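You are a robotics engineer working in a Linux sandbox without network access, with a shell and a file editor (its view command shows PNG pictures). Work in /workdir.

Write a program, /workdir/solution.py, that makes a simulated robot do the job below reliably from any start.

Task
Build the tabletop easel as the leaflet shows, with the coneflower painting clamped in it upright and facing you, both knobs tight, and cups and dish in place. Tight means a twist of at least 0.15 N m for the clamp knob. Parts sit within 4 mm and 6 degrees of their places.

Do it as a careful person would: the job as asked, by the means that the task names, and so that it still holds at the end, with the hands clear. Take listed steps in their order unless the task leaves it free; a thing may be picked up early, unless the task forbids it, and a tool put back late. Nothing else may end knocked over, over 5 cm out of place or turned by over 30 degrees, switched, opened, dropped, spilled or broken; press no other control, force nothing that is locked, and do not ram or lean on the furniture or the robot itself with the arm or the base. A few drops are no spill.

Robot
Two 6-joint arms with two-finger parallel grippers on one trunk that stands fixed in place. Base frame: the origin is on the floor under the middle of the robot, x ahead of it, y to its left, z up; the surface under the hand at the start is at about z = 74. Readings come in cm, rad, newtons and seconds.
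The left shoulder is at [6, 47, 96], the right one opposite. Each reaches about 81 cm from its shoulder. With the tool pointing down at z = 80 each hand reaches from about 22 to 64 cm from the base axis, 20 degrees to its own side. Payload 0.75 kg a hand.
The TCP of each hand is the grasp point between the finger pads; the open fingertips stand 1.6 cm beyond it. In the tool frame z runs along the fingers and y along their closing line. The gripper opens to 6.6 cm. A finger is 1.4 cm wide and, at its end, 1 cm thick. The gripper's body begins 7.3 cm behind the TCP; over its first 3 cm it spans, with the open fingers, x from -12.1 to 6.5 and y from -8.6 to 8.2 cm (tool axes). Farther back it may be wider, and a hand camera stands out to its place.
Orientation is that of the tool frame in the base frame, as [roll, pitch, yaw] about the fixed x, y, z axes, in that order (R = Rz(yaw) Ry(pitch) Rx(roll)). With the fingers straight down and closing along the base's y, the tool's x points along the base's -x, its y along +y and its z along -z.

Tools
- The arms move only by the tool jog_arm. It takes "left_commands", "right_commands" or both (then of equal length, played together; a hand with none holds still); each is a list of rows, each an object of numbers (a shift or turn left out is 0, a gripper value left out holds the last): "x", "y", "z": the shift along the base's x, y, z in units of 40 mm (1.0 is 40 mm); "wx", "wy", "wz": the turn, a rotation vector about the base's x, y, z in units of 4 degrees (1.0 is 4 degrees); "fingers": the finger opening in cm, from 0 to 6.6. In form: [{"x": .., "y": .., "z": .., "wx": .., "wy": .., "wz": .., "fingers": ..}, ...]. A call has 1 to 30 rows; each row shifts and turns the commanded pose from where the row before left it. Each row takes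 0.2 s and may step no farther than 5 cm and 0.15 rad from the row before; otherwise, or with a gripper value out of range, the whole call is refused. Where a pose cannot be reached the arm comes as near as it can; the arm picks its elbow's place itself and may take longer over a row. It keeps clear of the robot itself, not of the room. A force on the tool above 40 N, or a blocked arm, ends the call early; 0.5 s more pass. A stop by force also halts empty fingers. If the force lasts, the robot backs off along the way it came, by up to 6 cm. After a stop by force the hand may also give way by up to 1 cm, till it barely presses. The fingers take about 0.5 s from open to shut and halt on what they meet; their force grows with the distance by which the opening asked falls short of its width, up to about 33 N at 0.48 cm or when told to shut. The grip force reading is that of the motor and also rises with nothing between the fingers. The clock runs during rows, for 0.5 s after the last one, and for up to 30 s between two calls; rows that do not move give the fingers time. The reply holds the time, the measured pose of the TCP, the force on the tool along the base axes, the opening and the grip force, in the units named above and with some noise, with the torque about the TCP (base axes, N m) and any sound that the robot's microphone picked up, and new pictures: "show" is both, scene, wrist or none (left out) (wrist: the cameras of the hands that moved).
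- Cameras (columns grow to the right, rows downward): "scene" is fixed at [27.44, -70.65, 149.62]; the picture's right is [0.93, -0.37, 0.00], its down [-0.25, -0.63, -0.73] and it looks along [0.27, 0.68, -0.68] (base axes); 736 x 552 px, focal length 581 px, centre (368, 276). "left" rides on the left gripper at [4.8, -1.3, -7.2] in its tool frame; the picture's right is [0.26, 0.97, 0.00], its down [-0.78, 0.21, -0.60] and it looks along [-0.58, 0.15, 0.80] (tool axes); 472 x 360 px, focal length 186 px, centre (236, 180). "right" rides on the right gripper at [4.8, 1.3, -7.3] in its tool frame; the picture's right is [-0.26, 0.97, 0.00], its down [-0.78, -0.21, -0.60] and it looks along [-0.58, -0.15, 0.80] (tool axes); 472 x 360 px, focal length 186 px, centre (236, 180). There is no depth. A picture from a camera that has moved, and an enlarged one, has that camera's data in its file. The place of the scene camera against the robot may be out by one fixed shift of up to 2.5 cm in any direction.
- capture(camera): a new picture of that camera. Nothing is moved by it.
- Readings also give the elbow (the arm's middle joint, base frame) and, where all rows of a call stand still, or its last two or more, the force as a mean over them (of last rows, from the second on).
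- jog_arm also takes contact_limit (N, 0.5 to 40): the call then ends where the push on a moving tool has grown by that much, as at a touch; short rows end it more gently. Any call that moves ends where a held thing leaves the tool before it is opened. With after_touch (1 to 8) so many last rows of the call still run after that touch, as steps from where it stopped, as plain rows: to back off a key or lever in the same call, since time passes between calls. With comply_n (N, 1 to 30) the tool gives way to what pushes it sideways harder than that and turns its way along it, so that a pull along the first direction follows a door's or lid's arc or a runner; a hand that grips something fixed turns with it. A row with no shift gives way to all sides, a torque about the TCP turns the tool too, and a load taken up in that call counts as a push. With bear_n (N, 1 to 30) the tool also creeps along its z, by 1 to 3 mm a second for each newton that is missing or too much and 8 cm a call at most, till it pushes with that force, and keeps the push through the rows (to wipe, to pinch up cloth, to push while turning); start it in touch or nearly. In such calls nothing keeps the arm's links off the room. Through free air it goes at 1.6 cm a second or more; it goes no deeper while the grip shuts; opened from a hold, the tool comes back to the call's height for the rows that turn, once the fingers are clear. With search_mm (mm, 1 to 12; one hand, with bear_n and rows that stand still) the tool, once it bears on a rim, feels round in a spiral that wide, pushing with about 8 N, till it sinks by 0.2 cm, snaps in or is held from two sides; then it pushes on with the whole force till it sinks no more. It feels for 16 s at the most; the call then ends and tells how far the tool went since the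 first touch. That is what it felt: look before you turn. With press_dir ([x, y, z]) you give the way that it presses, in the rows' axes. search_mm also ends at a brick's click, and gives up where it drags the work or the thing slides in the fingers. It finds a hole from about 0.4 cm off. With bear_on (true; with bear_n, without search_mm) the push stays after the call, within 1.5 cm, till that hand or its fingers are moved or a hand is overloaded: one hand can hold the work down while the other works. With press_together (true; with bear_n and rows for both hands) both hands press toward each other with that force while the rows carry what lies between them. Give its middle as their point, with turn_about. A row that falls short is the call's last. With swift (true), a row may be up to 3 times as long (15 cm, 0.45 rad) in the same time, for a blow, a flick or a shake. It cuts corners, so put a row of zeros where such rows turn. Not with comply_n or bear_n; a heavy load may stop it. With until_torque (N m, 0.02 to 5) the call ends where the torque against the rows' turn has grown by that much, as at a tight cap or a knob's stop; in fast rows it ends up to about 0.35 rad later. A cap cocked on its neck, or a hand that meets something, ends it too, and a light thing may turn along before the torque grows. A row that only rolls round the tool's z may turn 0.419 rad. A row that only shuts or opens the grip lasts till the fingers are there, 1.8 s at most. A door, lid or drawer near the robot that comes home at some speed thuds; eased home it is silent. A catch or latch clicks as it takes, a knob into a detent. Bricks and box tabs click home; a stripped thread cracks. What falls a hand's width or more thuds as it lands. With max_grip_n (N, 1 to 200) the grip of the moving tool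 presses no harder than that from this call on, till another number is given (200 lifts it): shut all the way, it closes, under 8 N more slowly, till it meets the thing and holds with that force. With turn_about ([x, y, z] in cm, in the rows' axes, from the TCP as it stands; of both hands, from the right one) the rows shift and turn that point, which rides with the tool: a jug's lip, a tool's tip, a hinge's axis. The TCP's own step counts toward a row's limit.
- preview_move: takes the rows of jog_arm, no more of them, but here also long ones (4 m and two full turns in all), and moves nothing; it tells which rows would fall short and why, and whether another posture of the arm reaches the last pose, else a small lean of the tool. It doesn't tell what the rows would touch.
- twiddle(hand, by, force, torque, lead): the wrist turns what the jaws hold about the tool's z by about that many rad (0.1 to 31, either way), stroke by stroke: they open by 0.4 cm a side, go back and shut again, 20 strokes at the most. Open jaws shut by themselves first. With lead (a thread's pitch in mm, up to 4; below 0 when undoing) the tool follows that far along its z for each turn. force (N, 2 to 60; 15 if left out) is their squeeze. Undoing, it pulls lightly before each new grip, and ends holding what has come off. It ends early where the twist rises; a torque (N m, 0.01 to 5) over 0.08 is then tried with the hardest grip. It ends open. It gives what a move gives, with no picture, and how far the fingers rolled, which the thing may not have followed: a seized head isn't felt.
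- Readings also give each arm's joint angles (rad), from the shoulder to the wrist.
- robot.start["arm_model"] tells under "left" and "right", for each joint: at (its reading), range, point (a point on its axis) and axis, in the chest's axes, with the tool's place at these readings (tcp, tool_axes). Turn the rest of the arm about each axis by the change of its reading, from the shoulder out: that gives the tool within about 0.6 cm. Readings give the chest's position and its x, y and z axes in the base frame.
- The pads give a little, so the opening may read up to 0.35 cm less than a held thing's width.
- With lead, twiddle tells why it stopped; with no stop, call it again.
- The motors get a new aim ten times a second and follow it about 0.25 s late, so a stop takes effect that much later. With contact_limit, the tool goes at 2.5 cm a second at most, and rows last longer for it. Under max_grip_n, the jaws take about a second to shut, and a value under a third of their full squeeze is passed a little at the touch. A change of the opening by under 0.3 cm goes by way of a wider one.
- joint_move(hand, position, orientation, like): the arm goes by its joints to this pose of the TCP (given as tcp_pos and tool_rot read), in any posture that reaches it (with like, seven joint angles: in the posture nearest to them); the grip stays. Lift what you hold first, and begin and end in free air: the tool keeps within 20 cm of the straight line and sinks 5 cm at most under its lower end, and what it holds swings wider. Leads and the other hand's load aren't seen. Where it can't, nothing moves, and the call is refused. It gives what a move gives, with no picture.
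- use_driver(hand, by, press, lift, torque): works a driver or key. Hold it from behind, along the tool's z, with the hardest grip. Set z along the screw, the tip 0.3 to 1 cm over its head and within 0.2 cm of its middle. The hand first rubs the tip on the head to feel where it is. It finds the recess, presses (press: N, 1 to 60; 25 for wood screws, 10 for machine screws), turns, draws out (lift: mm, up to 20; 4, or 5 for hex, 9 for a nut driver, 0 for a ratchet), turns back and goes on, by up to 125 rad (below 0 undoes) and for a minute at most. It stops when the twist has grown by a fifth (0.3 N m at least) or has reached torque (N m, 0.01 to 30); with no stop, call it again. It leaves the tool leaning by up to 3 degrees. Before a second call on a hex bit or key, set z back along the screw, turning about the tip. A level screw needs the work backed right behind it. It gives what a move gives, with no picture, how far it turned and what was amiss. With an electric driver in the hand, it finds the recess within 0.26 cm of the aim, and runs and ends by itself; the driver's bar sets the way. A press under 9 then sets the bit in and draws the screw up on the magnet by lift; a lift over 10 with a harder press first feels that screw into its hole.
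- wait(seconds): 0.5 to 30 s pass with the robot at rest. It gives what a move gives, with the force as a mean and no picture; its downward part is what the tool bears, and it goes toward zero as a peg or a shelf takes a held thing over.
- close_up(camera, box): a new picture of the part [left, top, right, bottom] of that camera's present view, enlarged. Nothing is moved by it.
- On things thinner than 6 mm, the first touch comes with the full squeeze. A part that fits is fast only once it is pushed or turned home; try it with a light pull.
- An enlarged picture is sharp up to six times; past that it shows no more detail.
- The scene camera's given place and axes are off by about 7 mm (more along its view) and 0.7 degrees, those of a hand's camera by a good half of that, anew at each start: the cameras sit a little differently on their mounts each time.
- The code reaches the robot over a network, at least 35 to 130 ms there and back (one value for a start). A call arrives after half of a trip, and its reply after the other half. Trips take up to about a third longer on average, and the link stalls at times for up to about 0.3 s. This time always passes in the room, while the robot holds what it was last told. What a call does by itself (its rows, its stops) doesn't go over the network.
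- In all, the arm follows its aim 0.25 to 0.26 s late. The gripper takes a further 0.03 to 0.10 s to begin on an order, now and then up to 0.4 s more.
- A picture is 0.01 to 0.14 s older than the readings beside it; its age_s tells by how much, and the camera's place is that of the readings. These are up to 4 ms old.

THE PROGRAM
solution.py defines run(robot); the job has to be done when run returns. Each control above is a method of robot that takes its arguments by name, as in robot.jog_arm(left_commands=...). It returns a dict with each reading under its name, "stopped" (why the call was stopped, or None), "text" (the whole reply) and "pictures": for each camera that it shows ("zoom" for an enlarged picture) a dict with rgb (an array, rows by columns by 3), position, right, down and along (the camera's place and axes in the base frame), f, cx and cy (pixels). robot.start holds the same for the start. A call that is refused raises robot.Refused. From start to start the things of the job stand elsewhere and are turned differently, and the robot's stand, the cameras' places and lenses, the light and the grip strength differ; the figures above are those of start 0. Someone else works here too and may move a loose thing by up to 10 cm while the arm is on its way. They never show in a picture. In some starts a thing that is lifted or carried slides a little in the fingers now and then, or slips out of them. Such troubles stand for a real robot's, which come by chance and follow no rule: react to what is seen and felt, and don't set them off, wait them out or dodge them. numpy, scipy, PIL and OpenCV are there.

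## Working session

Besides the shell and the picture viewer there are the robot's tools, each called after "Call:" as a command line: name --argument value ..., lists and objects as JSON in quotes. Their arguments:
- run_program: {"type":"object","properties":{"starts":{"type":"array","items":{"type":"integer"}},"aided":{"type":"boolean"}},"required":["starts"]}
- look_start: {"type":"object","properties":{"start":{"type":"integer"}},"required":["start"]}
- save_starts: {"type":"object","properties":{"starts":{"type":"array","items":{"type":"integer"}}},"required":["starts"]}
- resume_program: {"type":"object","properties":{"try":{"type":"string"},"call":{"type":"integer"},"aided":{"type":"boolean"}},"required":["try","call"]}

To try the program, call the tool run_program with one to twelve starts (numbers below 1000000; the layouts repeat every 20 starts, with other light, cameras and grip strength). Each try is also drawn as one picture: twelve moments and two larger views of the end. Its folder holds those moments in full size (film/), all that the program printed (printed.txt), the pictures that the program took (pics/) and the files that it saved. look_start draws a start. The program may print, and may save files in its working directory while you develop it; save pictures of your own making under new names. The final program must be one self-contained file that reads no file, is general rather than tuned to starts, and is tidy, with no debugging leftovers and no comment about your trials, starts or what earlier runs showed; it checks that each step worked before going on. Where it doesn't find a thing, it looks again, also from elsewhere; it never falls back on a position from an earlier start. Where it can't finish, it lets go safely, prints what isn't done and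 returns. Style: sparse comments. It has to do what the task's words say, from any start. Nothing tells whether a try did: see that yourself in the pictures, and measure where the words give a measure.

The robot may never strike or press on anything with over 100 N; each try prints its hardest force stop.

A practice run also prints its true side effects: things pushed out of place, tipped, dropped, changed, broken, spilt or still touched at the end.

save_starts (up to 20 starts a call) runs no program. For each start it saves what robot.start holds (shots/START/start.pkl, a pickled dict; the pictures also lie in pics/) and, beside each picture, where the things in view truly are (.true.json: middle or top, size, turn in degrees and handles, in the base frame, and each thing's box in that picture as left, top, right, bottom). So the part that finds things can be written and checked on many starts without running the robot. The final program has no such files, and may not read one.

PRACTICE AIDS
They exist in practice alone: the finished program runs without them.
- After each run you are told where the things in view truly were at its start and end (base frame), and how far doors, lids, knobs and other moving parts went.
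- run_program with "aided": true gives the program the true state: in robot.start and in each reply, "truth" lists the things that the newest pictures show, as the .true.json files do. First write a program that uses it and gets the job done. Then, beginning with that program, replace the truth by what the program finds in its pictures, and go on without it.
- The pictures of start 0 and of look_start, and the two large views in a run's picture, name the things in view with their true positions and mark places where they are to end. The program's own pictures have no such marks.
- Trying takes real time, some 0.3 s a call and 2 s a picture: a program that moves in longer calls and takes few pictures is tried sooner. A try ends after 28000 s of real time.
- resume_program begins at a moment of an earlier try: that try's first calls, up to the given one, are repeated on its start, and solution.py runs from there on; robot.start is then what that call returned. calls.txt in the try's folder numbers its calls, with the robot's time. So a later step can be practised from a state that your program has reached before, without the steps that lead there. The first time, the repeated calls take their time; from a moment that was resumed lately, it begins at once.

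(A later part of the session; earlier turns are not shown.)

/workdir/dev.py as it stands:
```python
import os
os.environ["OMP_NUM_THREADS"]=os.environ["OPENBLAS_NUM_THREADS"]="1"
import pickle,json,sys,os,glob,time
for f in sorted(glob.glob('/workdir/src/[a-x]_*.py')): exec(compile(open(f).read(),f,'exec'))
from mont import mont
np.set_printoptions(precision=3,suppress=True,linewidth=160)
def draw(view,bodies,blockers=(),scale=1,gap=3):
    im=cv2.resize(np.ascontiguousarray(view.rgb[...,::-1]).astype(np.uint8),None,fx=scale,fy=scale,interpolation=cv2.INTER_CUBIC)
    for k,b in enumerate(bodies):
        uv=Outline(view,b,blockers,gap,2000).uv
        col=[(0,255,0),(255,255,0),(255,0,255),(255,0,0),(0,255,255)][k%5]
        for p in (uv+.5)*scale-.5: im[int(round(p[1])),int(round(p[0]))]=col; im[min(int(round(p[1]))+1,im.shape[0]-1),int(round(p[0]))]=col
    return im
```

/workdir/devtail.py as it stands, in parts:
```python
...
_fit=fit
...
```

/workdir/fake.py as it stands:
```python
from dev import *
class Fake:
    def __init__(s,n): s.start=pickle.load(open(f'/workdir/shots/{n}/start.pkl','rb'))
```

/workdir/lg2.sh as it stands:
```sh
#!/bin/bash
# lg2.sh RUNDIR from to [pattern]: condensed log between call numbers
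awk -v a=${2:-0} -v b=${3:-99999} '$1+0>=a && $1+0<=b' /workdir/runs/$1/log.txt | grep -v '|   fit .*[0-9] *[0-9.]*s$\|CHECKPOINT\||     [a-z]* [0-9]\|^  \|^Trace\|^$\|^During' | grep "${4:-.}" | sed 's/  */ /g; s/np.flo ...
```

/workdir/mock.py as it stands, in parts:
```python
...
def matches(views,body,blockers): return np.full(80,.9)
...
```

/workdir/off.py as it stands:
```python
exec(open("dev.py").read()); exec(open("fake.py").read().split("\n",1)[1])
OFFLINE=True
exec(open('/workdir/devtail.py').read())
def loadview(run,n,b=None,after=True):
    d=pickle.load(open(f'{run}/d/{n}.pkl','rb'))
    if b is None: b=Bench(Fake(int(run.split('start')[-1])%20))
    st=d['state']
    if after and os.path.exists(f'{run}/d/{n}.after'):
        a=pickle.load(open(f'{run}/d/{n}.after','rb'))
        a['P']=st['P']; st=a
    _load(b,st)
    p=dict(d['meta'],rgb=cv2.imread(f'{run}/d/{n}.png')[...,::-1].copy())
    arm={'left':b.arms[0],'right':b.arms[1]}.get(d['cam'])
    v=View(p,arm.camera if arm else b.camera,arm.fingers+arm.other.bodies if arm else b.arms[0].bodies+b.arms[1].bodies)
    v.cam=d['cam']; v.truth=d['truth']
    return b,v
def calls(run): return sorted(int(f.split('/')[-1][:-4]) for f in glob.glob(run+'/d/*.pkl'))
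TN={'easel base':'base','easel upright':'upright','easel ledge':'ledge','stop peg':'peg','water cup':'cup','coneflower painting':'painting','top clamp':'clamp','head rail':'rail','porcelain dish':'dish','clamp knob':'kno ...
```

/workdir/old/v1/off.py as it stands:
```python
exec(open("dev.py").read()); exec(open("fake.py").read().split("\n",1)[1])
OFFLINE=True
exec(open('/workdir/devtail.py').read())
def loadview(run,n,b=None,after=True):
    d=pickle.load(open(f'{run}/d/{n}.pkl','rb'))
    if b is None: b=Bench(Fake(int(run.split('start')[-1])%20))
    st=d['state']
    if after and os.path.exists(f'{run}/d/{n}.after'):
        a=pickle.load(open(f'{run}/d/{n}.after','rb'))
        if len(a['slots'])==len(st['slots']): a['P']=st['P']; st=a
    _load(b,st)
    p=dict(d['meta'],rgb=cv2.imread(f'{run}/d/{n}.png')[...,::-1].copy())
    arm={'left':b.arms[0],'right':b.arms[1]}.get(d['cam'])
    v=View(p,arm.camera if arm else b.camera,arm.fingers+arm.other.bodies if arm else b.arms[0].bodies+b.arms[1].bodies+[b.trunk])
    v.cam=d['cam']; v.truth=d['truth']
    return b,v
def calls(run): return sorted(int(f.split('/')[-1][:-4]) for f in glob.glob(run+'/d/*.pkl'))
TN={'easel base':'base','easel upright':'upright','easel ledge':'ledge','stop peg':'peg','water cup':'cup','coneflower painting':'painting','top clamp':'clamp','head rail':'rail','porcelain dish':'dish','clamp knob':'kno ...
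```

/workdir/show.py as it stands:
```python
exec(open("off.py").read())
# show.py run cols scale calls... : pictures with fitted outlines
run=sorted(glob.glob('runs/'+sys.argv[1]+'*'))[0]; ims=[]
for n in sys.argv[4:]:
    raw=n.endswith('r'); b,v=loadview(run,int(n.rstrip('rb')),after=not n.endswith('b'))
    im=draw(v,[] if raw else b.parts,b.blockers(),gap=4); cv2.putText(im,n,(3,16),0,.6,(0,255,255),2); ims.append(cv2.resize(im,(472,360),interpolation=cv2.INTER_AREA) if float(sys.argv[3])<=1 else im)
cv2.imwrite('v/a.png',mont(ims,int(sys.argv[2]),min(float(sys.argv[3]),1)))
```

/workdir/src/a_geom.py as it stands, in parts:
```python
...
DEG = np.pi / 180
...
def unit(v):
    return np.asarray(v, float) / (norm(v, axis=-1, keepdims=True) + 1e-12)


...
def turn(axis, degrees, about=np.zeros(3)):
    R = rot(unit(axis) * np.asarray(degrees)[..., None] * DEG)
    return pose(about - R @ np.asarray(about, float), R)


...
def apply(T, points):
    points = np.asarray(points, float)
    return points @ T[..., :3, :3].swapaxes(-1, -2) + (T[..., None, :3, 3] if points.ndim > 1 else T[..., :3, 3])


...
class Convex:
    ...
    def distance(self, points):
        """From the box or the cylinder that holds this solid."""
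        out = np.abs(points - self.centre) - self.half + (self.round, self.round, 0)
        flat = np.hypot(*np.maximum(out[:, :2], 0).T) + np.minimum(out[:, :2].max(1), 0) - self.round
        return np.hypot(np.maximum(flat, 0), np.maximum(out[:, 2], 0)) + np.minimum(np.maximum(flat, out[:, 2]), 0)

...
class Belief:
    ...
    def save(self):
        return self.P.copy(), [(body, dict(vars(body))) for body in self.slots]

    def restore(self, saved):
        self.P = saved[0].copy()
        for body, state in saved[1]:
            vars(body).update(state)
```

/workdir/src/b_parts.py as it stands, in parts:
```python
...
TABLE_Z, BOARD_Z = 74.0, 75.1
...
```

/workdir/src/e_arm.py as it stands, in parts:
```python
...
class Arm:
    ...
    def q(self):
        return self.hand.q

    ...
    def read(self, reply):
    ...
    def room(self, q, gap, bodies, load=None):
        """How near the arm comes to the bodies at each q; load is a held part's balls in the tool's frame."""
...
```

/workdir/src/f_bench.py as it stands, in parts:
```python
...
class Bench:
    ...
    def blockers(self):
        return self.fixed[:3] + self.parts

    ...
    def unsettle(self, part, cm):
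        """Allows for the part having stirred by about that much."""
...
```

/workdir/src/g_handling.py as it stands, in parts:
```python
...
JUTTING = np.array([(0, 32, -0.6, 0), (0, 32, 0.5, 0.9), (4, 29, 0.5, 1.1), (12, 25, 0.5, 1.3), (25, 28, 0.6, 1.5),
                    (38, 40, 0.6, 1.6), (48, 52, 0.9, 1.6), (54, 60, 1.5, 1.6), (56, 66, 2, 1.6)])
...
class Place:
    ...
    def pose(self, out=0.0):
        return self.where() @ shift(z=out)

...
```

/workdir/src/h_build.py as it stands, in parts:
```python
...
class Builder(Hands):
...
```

View /workdir/v/a.png

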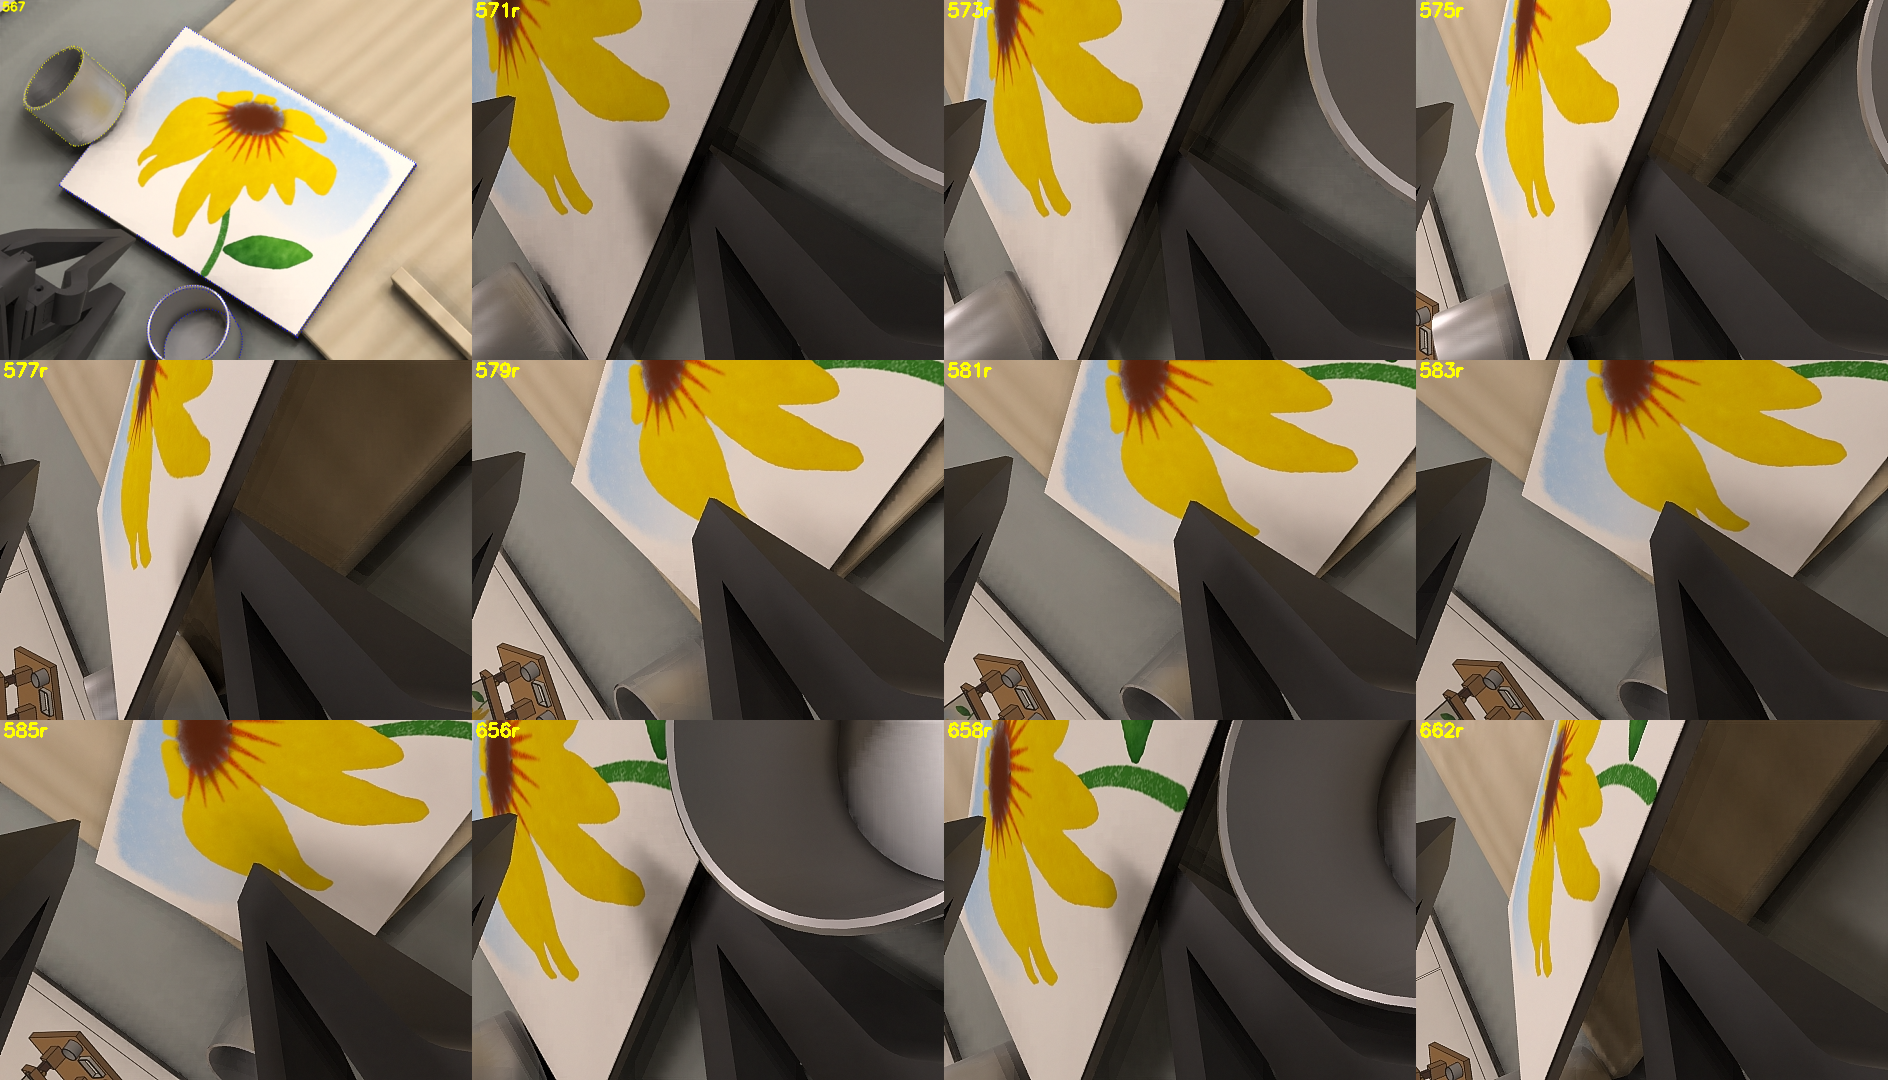

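```bash
cd /workdir && for s in 14 8; do W=150 ./lg2.sh 028_start$s 0 9999 "peep\|touch down\|for 0.40\|deepen\|PLAN painting\|SHOVE painting\|shoved"; done; cat t33.py | head -40
```

```text
469 789| SHOVE painting 14.5 left 6.2 [ 5.1 43.17 0.12 5.32 40.58 0.2 ]
485 829| shoved to [ 5.45 40.48 0.2 ] [-1. 0. 0.]
485 829| SHOVE painting 11.7 left 6.2 [ 5.45 40.48 0.2 5.66 37.89 0.2 ]
499 850| shoved to [ 5.56 38.02 0.21] [-1. 0. 0.]
506 855| PLAN painting [('12.1', 'l', 'tuple'), ('inf', 'l', 'NoneType'), ('inf', 'r', 'NoneType')]
515 873| touch down [-0.01 -0.02 -0.03] [-9.1 -0.8 8.8]
517 876| peep slant 32 off [0.1 0.67 0.03] [ 7.6 4.5 -6.2]
519 878| peep slant 29 off [ 0.05 -0.12 -0.01] [ 2. 0.3 -6.2]
521 880| peep slant 25 off [-0.04 -0.11 -0.06] [ 9. 3.4 -8.3]
523 882| peep slant 28 off [ 0.07 -0. -0.1 ] [ 9.8 4.1 -7.4]
525 885| peep slant 40 off [ 0.06 -0.02 -0.07] [11.6 3.1 -6.3]
527 888| peep slant 52 off [ 0.12 0.08 -0.06] [ 1.4 0.9 -5.8]
529 891| peep slant 60 off [ 0.01 -0.01 -0.21] [ 1.6 1.2 -5.7]
531 893| peep slant 66 off [ 0.2 0.04 -0.07] [-11.1 1.8 0.3]
533 896| gap 0.30 for 0.40
536 898| PLAN painting [('6.7', 'l', 'tuple'), ('inf', 'l', 'NoneType')]
550 930| gap 0.26 for 0.40
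555 938| PLAN painting [('1.6', 'r', 'NoneType')]
82 186| shoved to [ 17.94 -10.83 -0.15] [-0. -0.02 1. ]
363 598| SHOVE painting 19.0 left 6.2 [ 2.48 44. 0. 4.95 43.19 0.08]
377 625| shoved to [ 5.05 43.38 0.09] [-0.99 0.1 -0.03]
377 625| SHOVE painting 17.7 left 3.6 [ 5.05 43.38 0.09 6.3 43.02 0.09]
391 652| shoved to [ 6.3 43.15 0.14] [-0.99 0.11 -0.03]
391 652| SHOVE painting 16.2 left 6.2 [ 6.3 43.15 0.14 5.63 40.64 0.2 ]
403 672| shoved to [ 5.63 40.85 0.2 ] [-1. 0. 0.]
403 672| SHOVE painting 11.9 left 6.2 [ 5.63 40.85 0.2 4.96 38.34 0.2 ]
416 691| shoved to [ 4.99 38.35 0.22] [-1. 0. 0.]
424 697| PLAN painting [('12.4', 'l', 'tuple'), ('inf', 'l', 'NoneType'), ('inf', 'r', 'NoneType')]
434 714| touch down [ 0.11 0.02 -0.07] [-14. -4.2 8.4]
436 716| peep slant 32 off [-0.01 0.38 -0.02] [12.9 5.3 -7.1]
438 718| peep slant 29 off [0.02 0.01 0.01] [ 3.1 0.4 -7.4]
440 720| peep slant 25 off [ 0.01 0.01 -0.09] [ 3.3 0.7 -5.6]
442 723| peep slant 28 off [ 0.07 0.01 -0.07] [13. 3.7 -7.9]
444 726| peep slant 40 off [ 0.11 -0.01 -0.09] [14. 3.8 -5.6]
446 729| peep slant 52 off [ 0.02 0.11 -0.06] [12. 1. -3.7]
448 732| peep slant 60 off [ 0.02 0.09 -0.11] [12.3 0.7 -2.5]
450 734| peep slant 66 off [ 0.04 0.05 -0.02] [13.3 -0.1 -2. ]
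452 737| gap 0.38 for 0.40
455 739| PLAN painting [('7.0', 'l', 'tuple'), ('inf', 'l', 'NoneType')]
469 766| gap 0.28 for 0.40
474 774| PLAN painting [('2.0', 'r', 'NoneType')]
exec(open("off.py").read())
def log(*a): pass
import re
for run in sys.argv[1:]:
    lines=open('runs/'+run+'/log.txt').read().split('\n'); k=0
    for l in lines:
        if 'touch down' in l: k=0; td=l.split('down')[1]
        if '| gap' in re.sub(' +',' ',l) : print('     ->',l.split('|')[1])
        if 'peep' in l:
            k+=1
            if k>2: continue
            n=int(l.split()[0]); b,v=loadview('runs/'+run,n,after=False); p=b.kit[3]; arm=b.arms[0]; T0=p.T.copy(); best=None; s0=b.belief.save()
            tip=apply(arm.T,(0,-np.sign(arm.T[2,1])*arm.gap/2,1.6)); ahead=unit(arm.T[:3,2]*(1,1,0))
            for d in (0,.5,1,1.5):
                b.belief.restore(s0); p.local=pose(d*ahead)@T0; p.level=k==1; b.unsettle(p,.3); r=_fit(b.belief,[v],[p],b.blockers(),0)
                if best is None or r[0]>best[0]: best=r[0],r[1],p.T.copy(),arm.T.copy()
            T,A=best[2:]; tip=apply(A,(0,-np.sign(A[2,1])*arm.gap/2,1.6)); loc=apply(inv(T),tip); up=np.sign(T[2,0])
            print(run,n,k,'share %.2f n%d'%best[:2],'pushed %.2f'%((T-T0)[:3,3]@ahead),'past %.2f'%np.min((8,5.5)-np.abs(loc[1:]-(0,5.5))),'below underside %.2f'%(-loc[0]*up-.2),'tipz %.2f'%(tip[2]-TABLE_Z),'gap',arm.gap,td if k==1 else '')
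```

```bash
cd /workdir && cat > t34.py <<'E'
exec(open("off.py").read())
def log(*a): pass
import re
for run in sys.argv[1:]:
    lines=open('runs/'+run+'/log.txt').read().split('\n'); k=0; na=0
    for l in lines:
        if 'touch down' in l: k=0; na+=1
        if na>3: break
        if 'peep' in l:
            k+=1
            n=int(l.split()[0]); b,v=loadview('runs/'+run,n,after=False); p=b.kit[3]; arm=b.arms[0]; T0=p.T.copy(); best=None; s0=b.belief.save()
            ahead=unit(arm.T[:3,2]*(1,1,0)); ax=T0[:3,1:3].T; i=np.argmax(np.abs(ax@ahead)); ahead=ax[i]*np.sign(ax[i]@ahead); L=(16,11)[i]
            far=p.centre+ahead*L/2-.2*Z
            for d in (0,.7,1.4,2.1,3):
              for th in {0,JUTTING[k][0]-4,JUTTING[k][0]}:
                b.belief.restore(s0); p.local=pose(d*ahead)@turn(np.cross(Z,ahead),max(th,0),far)@T0; p.level=False; b.unsettle(p,.3); r=_fit(b.belief,[v],[p],b.blockers(),0)
                sc=np.sum(matches([v],p,b.blockers())-.45)
                if best is None or sc>best[4]: best=r[0],r[1],p.T.copy(),arm.T.copy(),sc
            T,A=best[2:4]; tip=apply(A,(0,-np.sign(A[2,1])*arm.gap/2,1.6)); loc=apply(inv(T),tip); up=np.sign(T[2,0])
            print(run,n,k,'L',L,'share %.2f n%d'%best[:2],'tilt %.0f/%d'%(np.arccos(abs(T[2,0]))/DEG,JUTTING[k][0]),'pushed %.2f'%((apply(T@inv(T0),far)-far)@ahead),'past %.2f'%np.min((8,5.5)-np.abs(loc[1:]-(0,5.5))),'below %.2f'%(-loc[0]*up-.2),'tipz %.2f'%(tip[2]-TABLE_Z))
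E
timeout 550 python t34.py 028_start1 028_start14 028_start8; python show.py 028_start14 4 1 517r 519r 521r 523r 525r 527r 529r 531r
```

```text
028_start1 571 1 L 11 share 0.94 n147 tilt 1/0 pushed 1.31 past 0.14 below -0.11 tipz 0.98
028_start1 573 2 L 11 share 0.94 n157 tilt 3/4 pushed 1.44 past 0.20 below -0.02 tipz 1.73
028_start1 575 3 L 11 share 0.90 n178 tilt 10/12 pushed 1.75 past 0.21 below -0.05 tipz 3.08
028_start1 577 4 L 11 share 0.89 n193 tilt 21/25 pushed 2.39 past -0.15 below -0.19 tipz 5.13
028_start1 579 5 L 11 share 0.95 n126 tilt 0/38 pushed 2.76 past 1.36 below -6.04 tipz 7.18
028_start1 581 6 L 11 share 0.98 n96 tilt 0/48 pushed 2.84 past 2.80 below -7.07 tipz 8.24
028_start1 583 7 L 11 share 0.97 n87 tilt 0/54 pushed 2.86 past 3.94 below -7.68 tipz 8.90
028_start1 585 8 L 11 share 0.98 n93 tilt 0/56 pushed 2.85 past 4.48 below -7.44 tipz 8.68
028_start1 656 1 L 11 share 0.95 n109 tilt 1/0 pushed 0.24 past 0.47 below 0.30 tipz 0.88
028_start1 658 2 L 11 share 0.94 n157 tilt 4/4 pushed 1.45 past 0.28 below 0.06 tipz 1.78
028_start1 660 3 L 11 share 0.87 n183 tilt 11/12 pushed 1.72 past 0.26 below -0.00 tipz 3.14
028_start1 662 4 L 11 share 0.93 n189 tilt 22/25 pushed 2.09 past 0.14 below -0.07 tipz 5.19
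028_start1 664 5 L 11 share 0.92 n142 tilt 0/38 pushed 3.25 past 1.15 below -6.06 tipz 7.17
028_start1 666 6 L 11 share 0.98 n120 tilt 0/48 pushed 3.25 past 2.56 below -7.26 tipz 8.38
028_start1 668 7 L 11 share 0.92 n105 tilt 3/54 pushed 3.16 past 4.09 below -7.56 tipz 8.67
028_start1 670 8 L 11 share 0.98 n105 tilt 0/56 pushed 3.25 past 4.40 below -7.39 tipz 8.54
028_start1 776 1 L 11 share 0.92 n143 tilt 0/0 pushed 0.97 past 0.25 below 0.03 tipz 0.91
028_start1 778 2 L 11 share 0.93 n159 tilt 4/4 pushed 1.44 past 0.31 below 0.06 tipz 1.74
028_start1 780 3 L 11 share 0.90 n183 tilt 11/12 pushed 1.71 past 0.30 below -0.01 tipz 3.10
028_start1 782 4 L 11 share 0.95 n188 tilt 22/25 pushed 2.06 past 0.15 below -0.08 tipz 5.19
028_start1 784 5 L 11 share 0.95 n195 tilt 33/38 pushed 2.58 past -0.09 below -0.12 tipz 7.11
028_start1 786 6 L 11 share 1.00 n104 tilt 0/48 pushed 3.16 past 2.52 below -7.05 tipz 8.21
028_start1 788 7 L 11 share 0.99 n97 tilt 0/54 pushed 3.16 past 3.83 below -7.49 tipz 8.63
028_start1 790 8 L 11 share 1.00 n98 tilt 0/56 pushed 3.18 past 4.24 below -7.43 tipz 8.57
028_start14 517 1 L 16 share 0.95 n150 tilt 1/0 pushed 0.44 past 0.31 below 0.10 tipz 0.88
028_start14 519 2 L 16 share 0.90 n156 tilt 4/4 pushed 1.68 past 0.06 below -0.21 tipz 2.16
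028_start14 521 3 L 16 share 0.96 n193 tilt 11/12 pushed 2.06 past -0.08 below -0.28 tipz 4.25
028_start14 523 4 L 16 share 0.90 n189 tilt 24/25 pushed 2.06 past 0.12 below -0.21 tipz 7.54
028_start14 525 5 L 16 share 0.93 n188 tilt 37/38 pushed 2.02 past 0.25 below -0.18 tipz 10.55
028_start14 527 6 L 16 share 0.87 n186 tilt 47/48 pushed 1.80 past 0.68 below -0.07 tipz 12.29
028_start14 529 7 L 16 share 0.88 n175 tilt 53/54 pushed 1.85 past 1.46 below 0.04 tipz 12.65
028_start14 531 8 L 16 share 0.88 n170 tilt 56/56 pushed 1.80 past 1.88 below 0.20 tipz 12.67
028_start8 436 1 L 16 share 0.97 n126 tilt 1/0 pushed 0.66 past 0.37 below 0.19 tipz 0.82
028_start8 438 2 L 16 share 0.89 n143 tilt 4/4 pushed 1.50 past 0.06 below -0.13 tipz 2.11
028_start8 440 3 L 16 share 0.91 n184 tilt 11/12 pushed 1.62 past 0.22 below -0.01 tipz 4.20
028_start8 442 4 L 16 share 0.92 n180 tilt 24/25 pushed 2.12 past 0.05 below -0.12 tipz 7.48
028_start8 444 5 L 16 share 0.94 n182 tilt 36/38 pushed 2.31 past 0.05 below -0.07 tipz 10.44
028_start8 446 6 L 16 share 0.93 n190 tilt 45/48 pushed 2.57 past 0.21 below 0.00 tipz 12.24
028_start8 448 7 L 16 share 0.88 n183 tilt 51/54 pushed 2.46 past 1.03 below 0.15 tipz 12.69
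028_start8 450 8 L 16 share 0.89 n172 tilt 54/56 pushed 2.45 past 1.52 below 0.31 tipz 12.65
```

View /workdir/v/a.png

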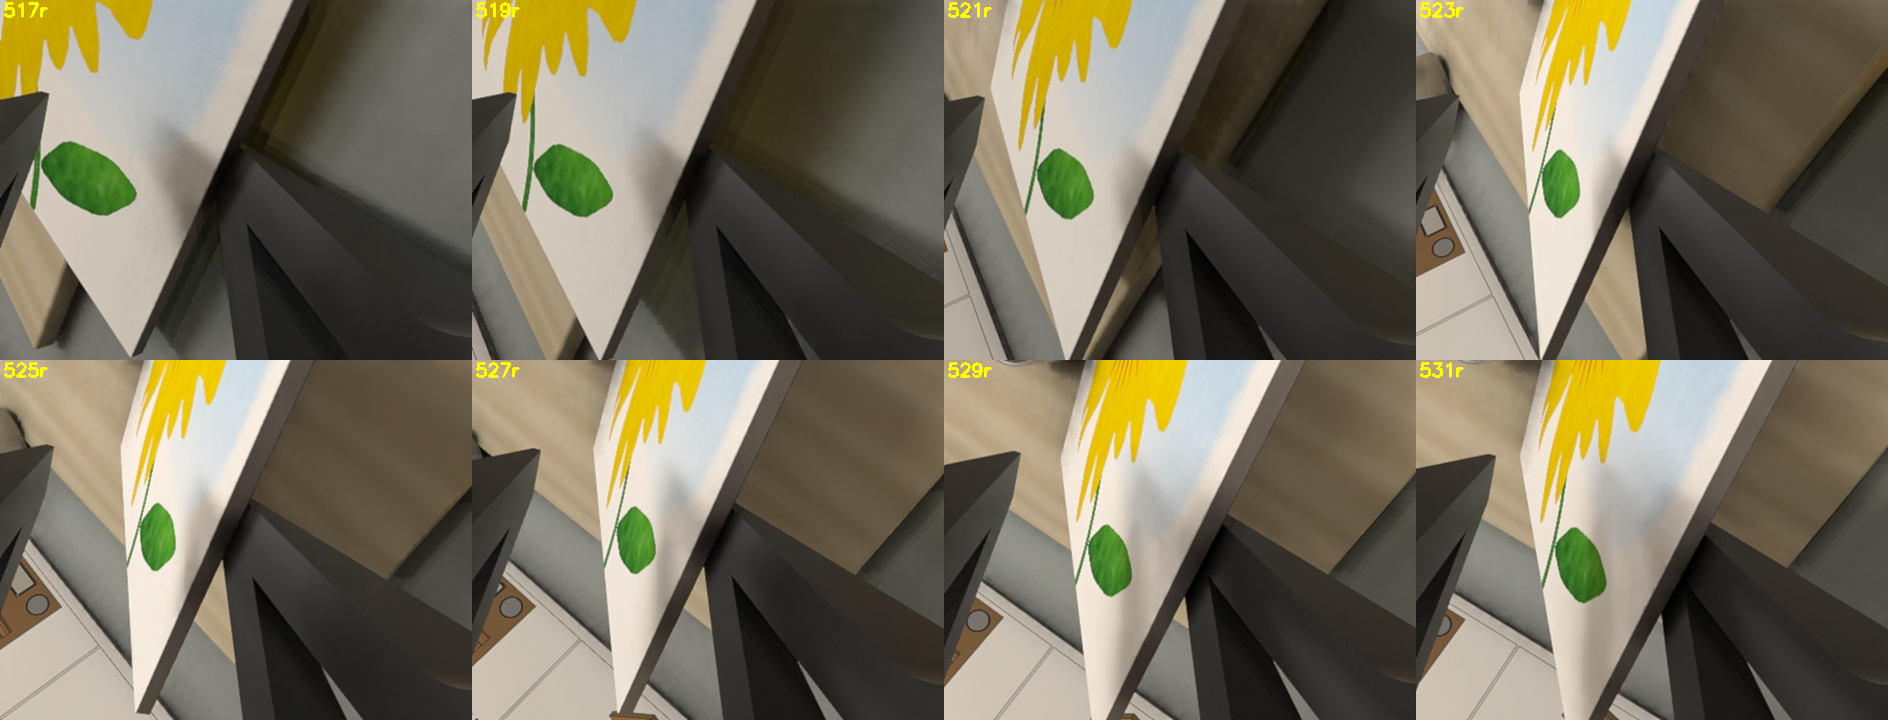

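```bash
cd /workdir && cat ed.py && n=$(grep -n "STEP dish" runs/028_start13/log.txt | head -1 | sed 's/^[0-9]*:\([0-9]*\).*/\1/'); W=170 ./lg2.sh 028_start13 $n $((n+110)) | grep -v EASEL | head -50; grep -B3 "stopped" runs/028_start13/moves.txt | cut -c1-260 | head -24
```

```text
def sub(f,a,b,n=1):
    f='/workdir/src/'+[x for x in __import__('os').listdir('/workdir/src') if x.startswith(f)][0]
    s=open(f).read(); assert s.count(a)>=1,(f,a); open(f,'w').write(s.replace(a,b) if n==0 else s.replace(a,b,n))
def cut(f,a,z,b):
    """replace from a up to (not incl.) z"""
    f='/workdir/src/'+[x for x in __import__('os').listdir('/workdir/src') if x.startswith(f)][0]
    s=open(f).read(); i=s.index(a); j=len(s) if z is None else s.index(z,i+1); open(f,'w').write(s[:i]+b+s[j:])
1490 2694| STEP dish 0
1490 2694| PLAN dish [('2.3', 'r', 'NoneType'), ('inf', 'l', 'NoneType')]
1490 2694| hold right [-2.05 0. 1.5 ] z [ 0. 0. -1.] y [-1. 0. 0.] q [ 0.27 0.9 0.85 -0.07 1.35 -0.66]
1500 2718| closing, off by [0. 0.05 0.08] [-1.9 0.2 -3.1]
1501 2719| gap 0.19 for 0.30
1504 2721| PLAN dish [('1.1', 'r', 'NoneType')]
1504 2721| hold right [-2.05 0.06 1.29] z [-0. -0.01 -1. ] y [-1. 0. 0.] q [ 0.27 0.98 0.86 -0.06 1.28 -0.66]
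1511 2741| sight 2 off [0.13 0.12 2.05] [-0.39 -0.39 0.32]
1519 2751| sight 2 off [-0.38 -0.07 1.63] [-8.47 8.25 -0.61]
1527 2762| place share 0.28 374
1530 2762| sight 2 off [-0.36 -0.19 1.52] [-8.11 7.63 1.05]
1531 2766| STOP stopped in row 5 (right hand): the force on the tool passed its limit at 40 N (the readings are from after the stop); the commanded pose is now the measur
1531 2766| MISHAP stopped in row 5 (right hand): the force on the tool passed its limit at 40 N (the readings are from after the stop); the commanded pose is now the meas
1543 2778| STEP dish 0
1543 2778| PLAN dish [('1.0', 'r', 'NoneType')]
1543 2778| hold right [-2.05 0.08 1.38] z [-0.01 0. -1. ] y [-1. 0. 0.01] q [ 0.02 -1. 2.14 -0.02 1.29 0.01]
1548 2794| sight 2 off [0.19 0.15 2.01] [0.36 0.12 0.1 ]
1556 2805| sight 2 off [-0.28 -0.07 1.74] [-8.44 8.41 0.16]
1562 2816| STOP stopped in row 5 (right hand): the force on the tool passed its limit at 40 N (the readings are from after the stop); the commanded pose is now the measur
1562 2816| MISHAP stopped in row 5 (right hand): the force on the tool passed its limit at 40 N (the readings are from after the stop); the commanded pose is now the meas
1572 2829| PLAN dish [('6.8', 'r', 'Spot'), ('6.8', 'r', 'Spot'), ('6.8', 'r', 'Spot')]
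1572 2829| hold right [-2.06 0.06 1.4 ] z [-0.01 0. -1. ] y [-1. 0. 0.01] q [ 0.06 -1. 2.13 -0.05 1.29 0.05]
1589 2858| CHECK upright 0.63 [ 0.01 0.03 -0.14 0.18 0.12 1.25]
1592 2858| CHECK upright 0.76 [-0.06 0.04 -0.13 0.03 0.27 1.37]
1595 2858| CHECK peg 0.77 [-0.01 0.1 0.07 -0.77 -3.5 -1.98]
1598 2858| CHECK peg 0.95 [ 0.01 0.02 0.11 -4.39 -4.12 0. ]
```

```bash
cd /workdir && awk '$1>=1512 && $1<=1532' runs/028_start13/moves.txt | cut -c1-200; cat > t35.py <<'E'
exec(open("off.py").read())
def log(*a): pass
run='runs/028_start13'
b,v=loadview(run,1530); arm=b.arms[1]; dish=arm.held
for p in b.parts: p.placed=p.parent is b.base
place=Builder.place(b,'dish',0) if hasattr(b,'outline') else None
print(type(b),dish.name,inv(b.base.T)@arm.T, apply(inv(b.base.T),dish.corners).min(0),apply(inv(b.base.T),dish.corners).max(0))
for o in b.parts+b.fixed:
    if o is not dish:
        r=arm.room(arm.q[None],0.2,[o])[0]
        if r<3: print(o.name,r)
E
python t35.py; cat off.py | head -30; python show.py 028_start13 3 1 1526 1527 1528 1529 1530 1519
```

```text
1512 jog_arm ('r', [0.92, 0.92, 0.94, -0.04, 1.45, -0.69], [0.92, 0.92, 0.93, -0.03, 1.46, -0.7], [-11.7, -14.5, 2.1], 0.19) 
1513 jog_arm ('r', [0.92, 0.93, 0.94, -0.04, 1.46, -0.68], [0.92, 0.92, 0.93, -0.04, 1.46, -0.7], [-13.6, -15.8, 5.2], 0.19) 
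1514 jog_arm ('r', [0.92, 0.92, 0.95, -0.04, 1.45, -0.68], [0.92, 0.92, 0.94, -0.04, 1.45, -0.7], [-9.2, -9.4, 8.3], 0.19) 
1515 jog_arm ('r', [0.92, 0.93, 0.94, -0.04, 1.46, -0.69], [0.92, 0.92, 0.93, -0.03, 1.46, -0.7], [-14.9, -15.1, 8.4], 0.19) 
1516 jog_arm ('r', [0.92, 0.92, 0.94, -0.04, 1.45, -0.69], [0.92, 0.92, 0.94, -0.03, 1.45, -0.7], [-3.0, 1.2, 13.8], 0.19) 
1517 jog_arm ('r', [0.92, 0.92, 0.94, -0.04, 1.45, -0.69], [0.92, 0.92, 0.94, -0.03, 1.45, -0.7], [-10.7, -8.4, 13.6], 0.19) 
1520 jog_arm ('r', [0.92, 0.92, 0.95, -0.04, 1.44, -0.69], [0.92, 0.92, 0.95, -0.03, 1.44, -0.71], [-6.9, -2.0, 18.7], 0.19) 
1521 jog_arm ('r', [0.92, 0.93, 0.93, -0.04, 1.45, -0.71], [0.92, 0.92, 0.93, -0.03, 1.44, -0.71], [-17.7, -15.3, 18.9], 0.19) 
1522 jog_arm ('r', [0.92, 0.93, 0.94, -0.04, 1.44, -0.71], [0.92, 0.92, 0.95, -0.03, 1.44, -0.7], [-3.5, 2.2, 22.2], 0.19) 
1523 jog_arm ('r', [0.92, 0.93, 0.94, -0.04, 1.45, -0.72], [0.92, 0.92, 0.95, -0.03, 1.45, -0.7], [-9.5, -6.8, 23.6], 0.19) 
1524 jog_arm ('r', [0.92, 0.93, 0.94, -0.04, 1.44, -0.72], [0.92, 0.92, 0.95, -0.03, 1.44, -0.7], [-3.2, 2.6, 27.6], 0.19) 
1525 jog_arm ('r', [0.92, 0.93, 0.94, -0.04, 1.44, -0.72], [0.92, 0.92, 0.95, -0.03, 1.44, -0.7], [-13.0, -9.7, 27.5], 0.19) 
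1531 jog_arm ('r', [0.93, 0.94, 0.92, -0.04, 1.46, -0.67], [0.92, 0.78, 1.25, -0.05, 1.05, -0.7], [8.6, 12.4, 3.6], 0.19) 
1532 jog_arm ('l', [-0.68, 0.55, 2.03, -1.99, 0.74, 2.1], [-0.68, 0.53, 2.03, -2.0, 0.74, 2.12], [-0.4, -0.1, -0.6], 6.61) 
<class '__main__.Bench'> dish [[ 0.03 -0.99 -0.14 -8.37]
 [-0.99 -0.01 -0.14  0.19]
 [ 0.14  0.15 -0.98  5.87]
 [ 0.    0.    0.    1.  ]] [-8.9  -3.45  2.65] [-4.18  3.32  5.7 ]
base 2.300484445607718
upright 2.440255490092511
painting 1.5051138999044449
ledge 0.41575377972856
exec(open("dev.py").read()); exec(open("fake.py").read().split("\n",1)[1])
OFFLINE=True
exec(open('/workdir/devtail.py').read())
def loadview(run,n,b=None,after=True):
    d=pickle.load(open(f'{run}/d/{n}.pkl','rb'))
    if b is None: b=Bench(Fake(int(run.split('start')[-1])%20))
    st=d['state']
    if after and os.path.exists(f'{run}/d/{n}.after'):
        a=pickle.load(open(f'{run}/d/{n}.after','rb'))
        a['P']=st['P']; st=a
    _load(b,st)
    p=dict(d['meta'],rgb=cv2.imread(f'{run}/d/{n}.png')[...,::-1].copy())
    arm={'left':b.arms[0],'right':b.arms[1]}.get(d['cam'])
    v=View(p,arm.camera if arm else b.camera,arm.fingers+arm.other.bodies if arm else b.arms[0].bodies+b.arms[1].bodies)
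    v.cam=d['cam']; v.truth=d['truth']
    return b,v
def calls(run): return sorted(int(f.split('/')[-1][:-4]) for f in glob.glob(run+'/d/*.pkl'))
TN={'easel base':'base','easel upright':'upright','easel ledge':'ledge','stop peg':'peg','water cup':'cup','coneflower painting':'painting','top clamp':'clamp','head rail':'rail','porcelain dish':'dish','clamp knob':'knob','tabletop easel leaflet':'leaflet'}
```

View /workdir/v/a.png

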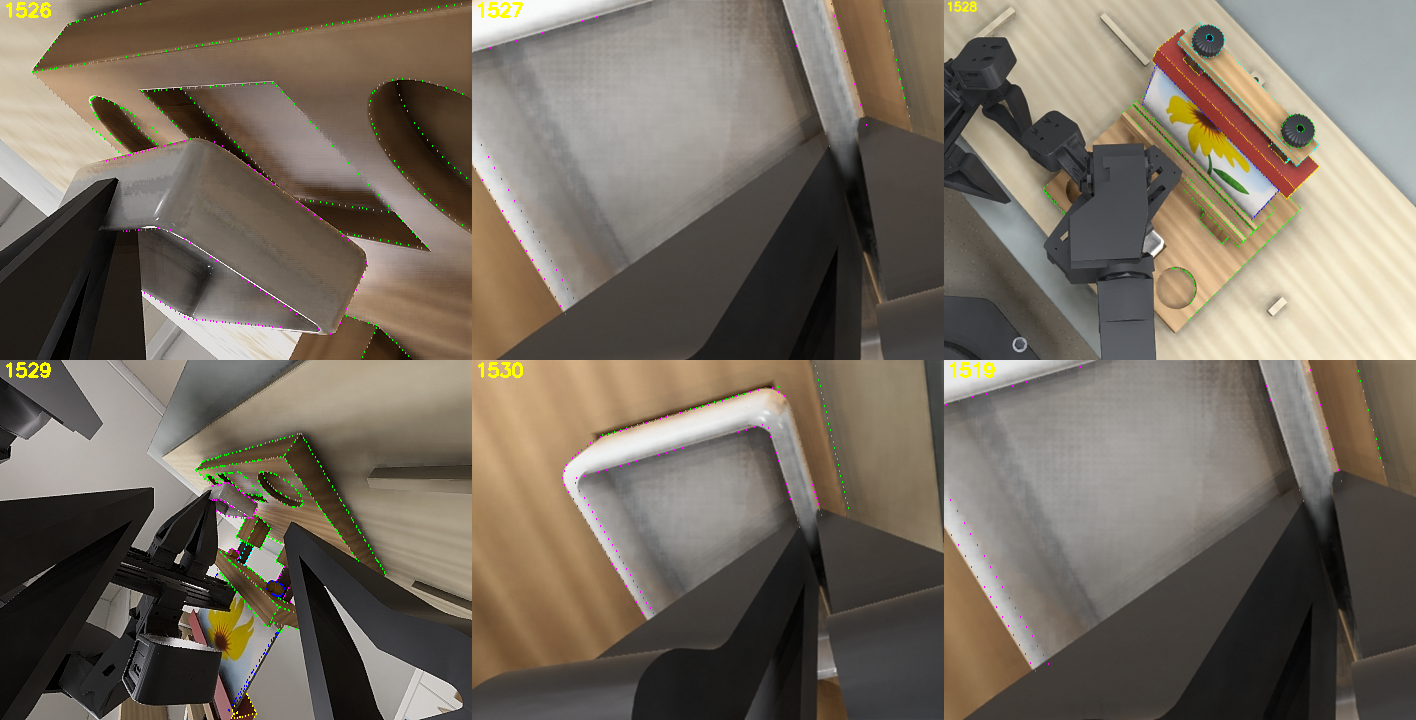

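```bash
cd /workdir && cat > t35.py <<'E'
exec(open("off.py").read())
def log(*a): pass
for run in ('028_start13','028_start4','028_start11'):
  L=open('runs/'+run+'/log.txt').read().split('\n'); cs=calls('runs/'+run)
  for l in L:
    if '| STOP' in l:
        n=int(l.split()[0]); m=max(c for c in cs if c<n)
        b,v=loadview('runs/'+run,m); arm=[a for a in b.arms if a.held][0]
        mv=[x for x in open('runs/'+run+'/moves.txt') if int(x.split()[0])<n][-1]
        out=[]
        for o in b.parts:
            if o.name in('ledge','painting','clamp','knob','rail'):
                P=apply(inv(arm.T)@o.T,o.shape.P); d=np.min([s.distance(P) for s in arm.hand.shape.solids],0)
                if d.min()<2: out.append('%s %.2f %s'%(o.name,d.min(),P[d.argmin()]))
        print(run,n,m,out,mv.split('],')[2])
E
python t35.py
```

```text
028_start13 1531 1530 ['ledge 0.91 [-0.61 -7.91 -7.46]']  [-13.0, -9.7, 27.5
028_start13 1562 1556 ['ledge 0.80 [-2.34 -7.8  -7.54]']  [-7.9, -1.9, 32.1
028_start13 1653 1648 ['ledge 0.79 [-2.39 -7.79 -7.56]']  [-15.6, -13.9, 24.2
028_start13 1683 1677 ['ledge 0.79 [-2.33 -7.79 -7.52]']  [-15.7, -12.5, 33.1
028_start13 1780 1779 ['ledge 0.81 [-2.32 -7.81 -7.62]']  [-11.0, -6.5, 26.8
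028_start4 1110 1109 ['ledge 1.03 [ 0.63 -8.03 -7.42]']  [-12.3, -11.1, 20.0
028_start4 1149 1148 ['ledge 0.99 [-2.23 -7.99 -7.82]']  [-1.0, 12.2, 22.8
028_start11 1266 1265 ['ledge 0.81 [-2.35 -7.81 -7.68]']  [-7.8, -6.0, 33.3
028_start11 1333 1332 ['ledge 1.09 [ 2.01 -8.07 -7.3 ]']  [-1.6, 5.2, 22.5
```

```bash
cd /workdir && W=200 ./lg2.sh 028_start14 1345 1470 | grep -v "EASEL\|CHECK" | head -40; echo; W=200 ./lg2.sh 028_start8 1425 1475 | grep -v "EASEL\|CHECK" | head -20; awk '$1>=1412 && $1<=1424' runs/028_start14/moves.txt | cut -c1-330;  awk '$1>=1444 && $1<=1453' runs/028_start8/moves.txt | cut -c1-330
```

```text
1351 2616| sight 2 off [-0.03 -0.18 2.12] [-3.34 1.2 0.61]
1355 2620| sight 2 off [ 0.04 -0.09 0.74] [-0.2 0.11 0.06]
1358 2622| sight 2 off [ 0.03 -0.05 0.34] [-0.07 0.09 0.23]
1359 2624| entered to 0.42 [ 0.07 -0.09] [-4.6 5.6 8.9]
1363 2628| REST cup [ 0.05 -0.07 0.05 -0.5 0.06 0.1 ]
1365 2628| STEP cup -1
1365 2628| PLAN cup [('1.3', 'l', 'NoneType'), ('inf', 'r', 'NoneType')]
1365 2628| hold left [0. 0. 2.5] z [-0.13 0.48 -0.87] y [-0.97 -0.26 -0. ] q [-0.12 0.51 1.68 -0.69 0.93 1.78]
1371 2648| MISHAP the cup has gone
1380 2659| STEP cup -1
1380 2659| PLAN cup [('8.6', 'l', 'Spot'), ('9.3', 'l', 'Spot'), ('9.3', 'l', 'Spot')]
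1380 2659| hold left [0. 0. 2.5] z [-0.97 0. 0.26] y [-0. -1. -0.] q [-0.62 0.3 1.94 -0.33 0.71 1. ]
1390 2685| closing, off by [-0.06 -0.03 -0.03] [ 5.8 -4.5 -6.7]
1391 2686| gap 4.11 for 4.20
1394 2688| PLAN cup [('7.2', 'l', 'Spot'), ('7.8', 'l', 'Spot'), ('8.1', 'l', 'Spot')]
1394 2688| hold left [0.03 0.01 2.59] z [-0.96 -0. 0.27] y [ 0. -1. -0.] q [-0.65 0.41 1.91 -0.36 0.63 1.04]
1405 2712| PLAN cup [('2.6', 'l', 'NoneType'), ('inf', 'r', 'NoneType')]
1405 2712| hold left [0. 0. 2.5] z [-0.48 -0.13 -0.87] y [-0.26 0.97 0. ] q [-0.04 0.67 1.9 -1.25 1.18 2.23]
1415 2734| closing, off by [0.04 0.02 0.04] [-6.5 1.8 4.4]
1416 2735| gap 4.05 for 4.20
1419 2737| PLAN cup [('0.8', 'l', 'NoneType')]
1419 2737| hold left [-0.1 -0.04 2.49] z [-0.49 -0.12 -0.87] y [-0.26 0.97 0.01] q [-0.19 0.69 1.9 -1.39 1.1 2.22]
1420 2742| STOP stopped in row 10 (left hand): the held thing left the tool; the commanded pose is now the measured one
1420 2742| MISHAP stopped in row 10 (left hand): the held thing left the tool; the commanded pose is now the measured one
1430 2760| trace cup 0.00 434 0.22 0.03
1430 2760| trace cup 0.46 472 0.23 0.33
1436 2776| trace cup 0.00 482 0.19 0.09
1436 2776| trace cup 0.46 529 0.22 0.32

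1427 2804| sight 2 off [-0.26 -0.23 1.09] [-8.55 8.62 0.56]
1428 2809| entered to 0.50 [0.15 0.18] [ 5.3 11.9 -0.6]
1433 2814| REST dish [ 0.08 0.11 0.05 0.35 -0.32 0.28]
1435 2814| STEP cup 1
1435 2814| PLAN cup [('1.3', 'l', 'NoneType'), ('inf', 'r', 'NoneType')]
1435 2814| hold left [0. 0. 2.5] z [ 0.25 0.07 -0.97] y [ 0.26 -0.97 0. ] q [-0.25 0.25 2.01 -0.01 1.13 0.2 ]
1446 2840| closing, off by [-0.03 -0.03 0.01] [-1.2 0.3 -6.5]
1447 2842| gap 4.01 for 4.20
1450 2844| PLAN cup [('0.6', 'l', 'NoneType')]
1450 2844| hold left [-0.01 -0. 2.47] z [ 0.25 0.06 -0.97] y [ 0.26 -0.97 0. ] q [-0.3 0.3 2.09 0.07 1. 0.09]
1451 2848| STOP stopped in row 11 (left hand): the held thing left the tool; the commanded pose is now the measured one
1451 2848| MISHAP stopped in row 11 (left hand): the held thing left the tool; the commanded pose is now the measured one
1459 2854| trace cup 0.00 477 0.22 0.04
1459 2854| trace cup 0.46 548 0.27 0.39
1465 2872| trace cup 0.00 214 0.12 -0.03
1465 2872| trace cup 0.46 240 0.17 0.35
1475 2885| STEP cup 1
1475 2885| PLAN cup [('1.5', 'l', 'NoneType'), ('inf', 'r', 'NoneType')]
1475 2885| hold left [0. 0. 2.5] z [-0.26 0. -0.97] y [0. 1. 0.] q [-0.2 0.23 2.07 -0.34 1. -0.87]
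1414 jog_arm ('l', [-0.14, 0.73, 1.89, -1.36, 1.12, 2.28], [-0.14, 0.73, 1.88, -1.37, 1.11, 2.27], [-3.9, 1.8, 4.5], 5.81) 
1415 jog_arm ('l', [-0.19, 0.77, 1.88, -1.42, 1.09, 2.29], [-0.19, 0.76, 1.87, -1.42, 1.09, 2.29], [-6.5, 1.8, 4.4], 5.81) 
1416 jog_arm ('l', [-0.19, 0.77, 1.88, -1.42, 1.09, 2.29], [-0.19, 0.76, 1.87, -1.42, 1.09, 2.29], [-7.4, 2.4, 6.1], 4.05) 
1417 jog_arm ('l', [-0.19, 0.69, 1.9, -1.39, 1.1, 2.22], [-0.19, 0.65, 1.9, -1.39, 1.11, 2.22], [8.5, -2.7, -9.0], 4.02) 
1420 jog_arm ('l', [-0.41, 0.58, 1.84, -1.02, 1.16, 2.34], [-1.16, 0.75, 1.27, 0.28, 0.59, 2.53], [2.9, 0.7, 4.1], 0.01) 
1421 jog_arm ('l', [-0.4, 0.58, 1.84, -1.03, 1.16, 2.34], [-0.41, 0.58, 1.84, -1.02, 1.16, 2.34], [2.6, -0.1, 2.9], 0.01) 
1422 jog_arm ('l', [-0.4, 0.59, 1.84, -1.03, 1.16, 2.34], [-0.41, 0.58, 1.84, -1.02, 1.16, 2.34], [0.8, 0.9, 3.0], 1.03) 
1423 jog_arm ('r', [-1.65, -1.11, 2.51, 0.11, 0.5, -0.12], [-1.6, -1.11, 2.5, -0.0, 0.49, -0.0], [0.4, -0.4, 0.0], 6.59) 
1424 jog_arm ('l', [-0.01, -1.01, 2.15, 0.01, 1.3, -0.01], [0.0, -1.01, 2.15, 0.0, 1.3, -0.0], [2.7, 1.6, 4.3], 1.03) 
1445 jog_arm ('l', [-0.31, 0.38, 2.1, 0.07, 0.92, 0.08], [-0.3, 0.38, 2.1, 0.06, 0.91, 0.09], [2.3, -0.6, 4.3], 5.79) 
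1446 jog_arm ('l', [-0.3, 0.38, 2.1, 0.07, 0.92, 0.09], [-0.3, 0.36, 2.09, 0.06, 0.92, 0.09], [-1.2, 0.3, -6.5], 5.79) 
1447 jog_arm ('l', [-0.3, 0.38, 2.1, 0.07, 0.92, 0.09], [-0.3, 0.36, 2.09, 0.06, 0.92, 0.09], [3.9, -1.8, -0.4], 4.01) 
1448 jog_arm ('l', [-0.3, 0.3, 2.09, 0.07, 1.0, 0.09], [-0.3, 0.28, 2.08, 0.06, 1.01, 0.09], [0.5, 0.0, -8.5], 4.01) 
1451 jog_arm ('l', [-0.62, 0.43, 1.86, 0.13, 1.12, 0.59], [-1.07, 0.71, 1.28, 0.3, 1.21, 1.19], [6.7, -4.1, -2.5], 0.02) 
1452 jog_arm ('l', [-0.62, 0.43, 1.86, 0.12, 1.12, 0.59], [-0.62, 0.43, 1.86, 0.12, 1.12, 0.59], [7.2, -5.1, -2.4], 0.02) 
1453 jog_arm ('l', [-0.62, 0.43, 1.86, 0.12, 1.12, 0.6], [-0.62, 0.43, 1.86, 0.12, 1.12, 0.59], [3.7, -3.0, -2.5], 0.98) 
```

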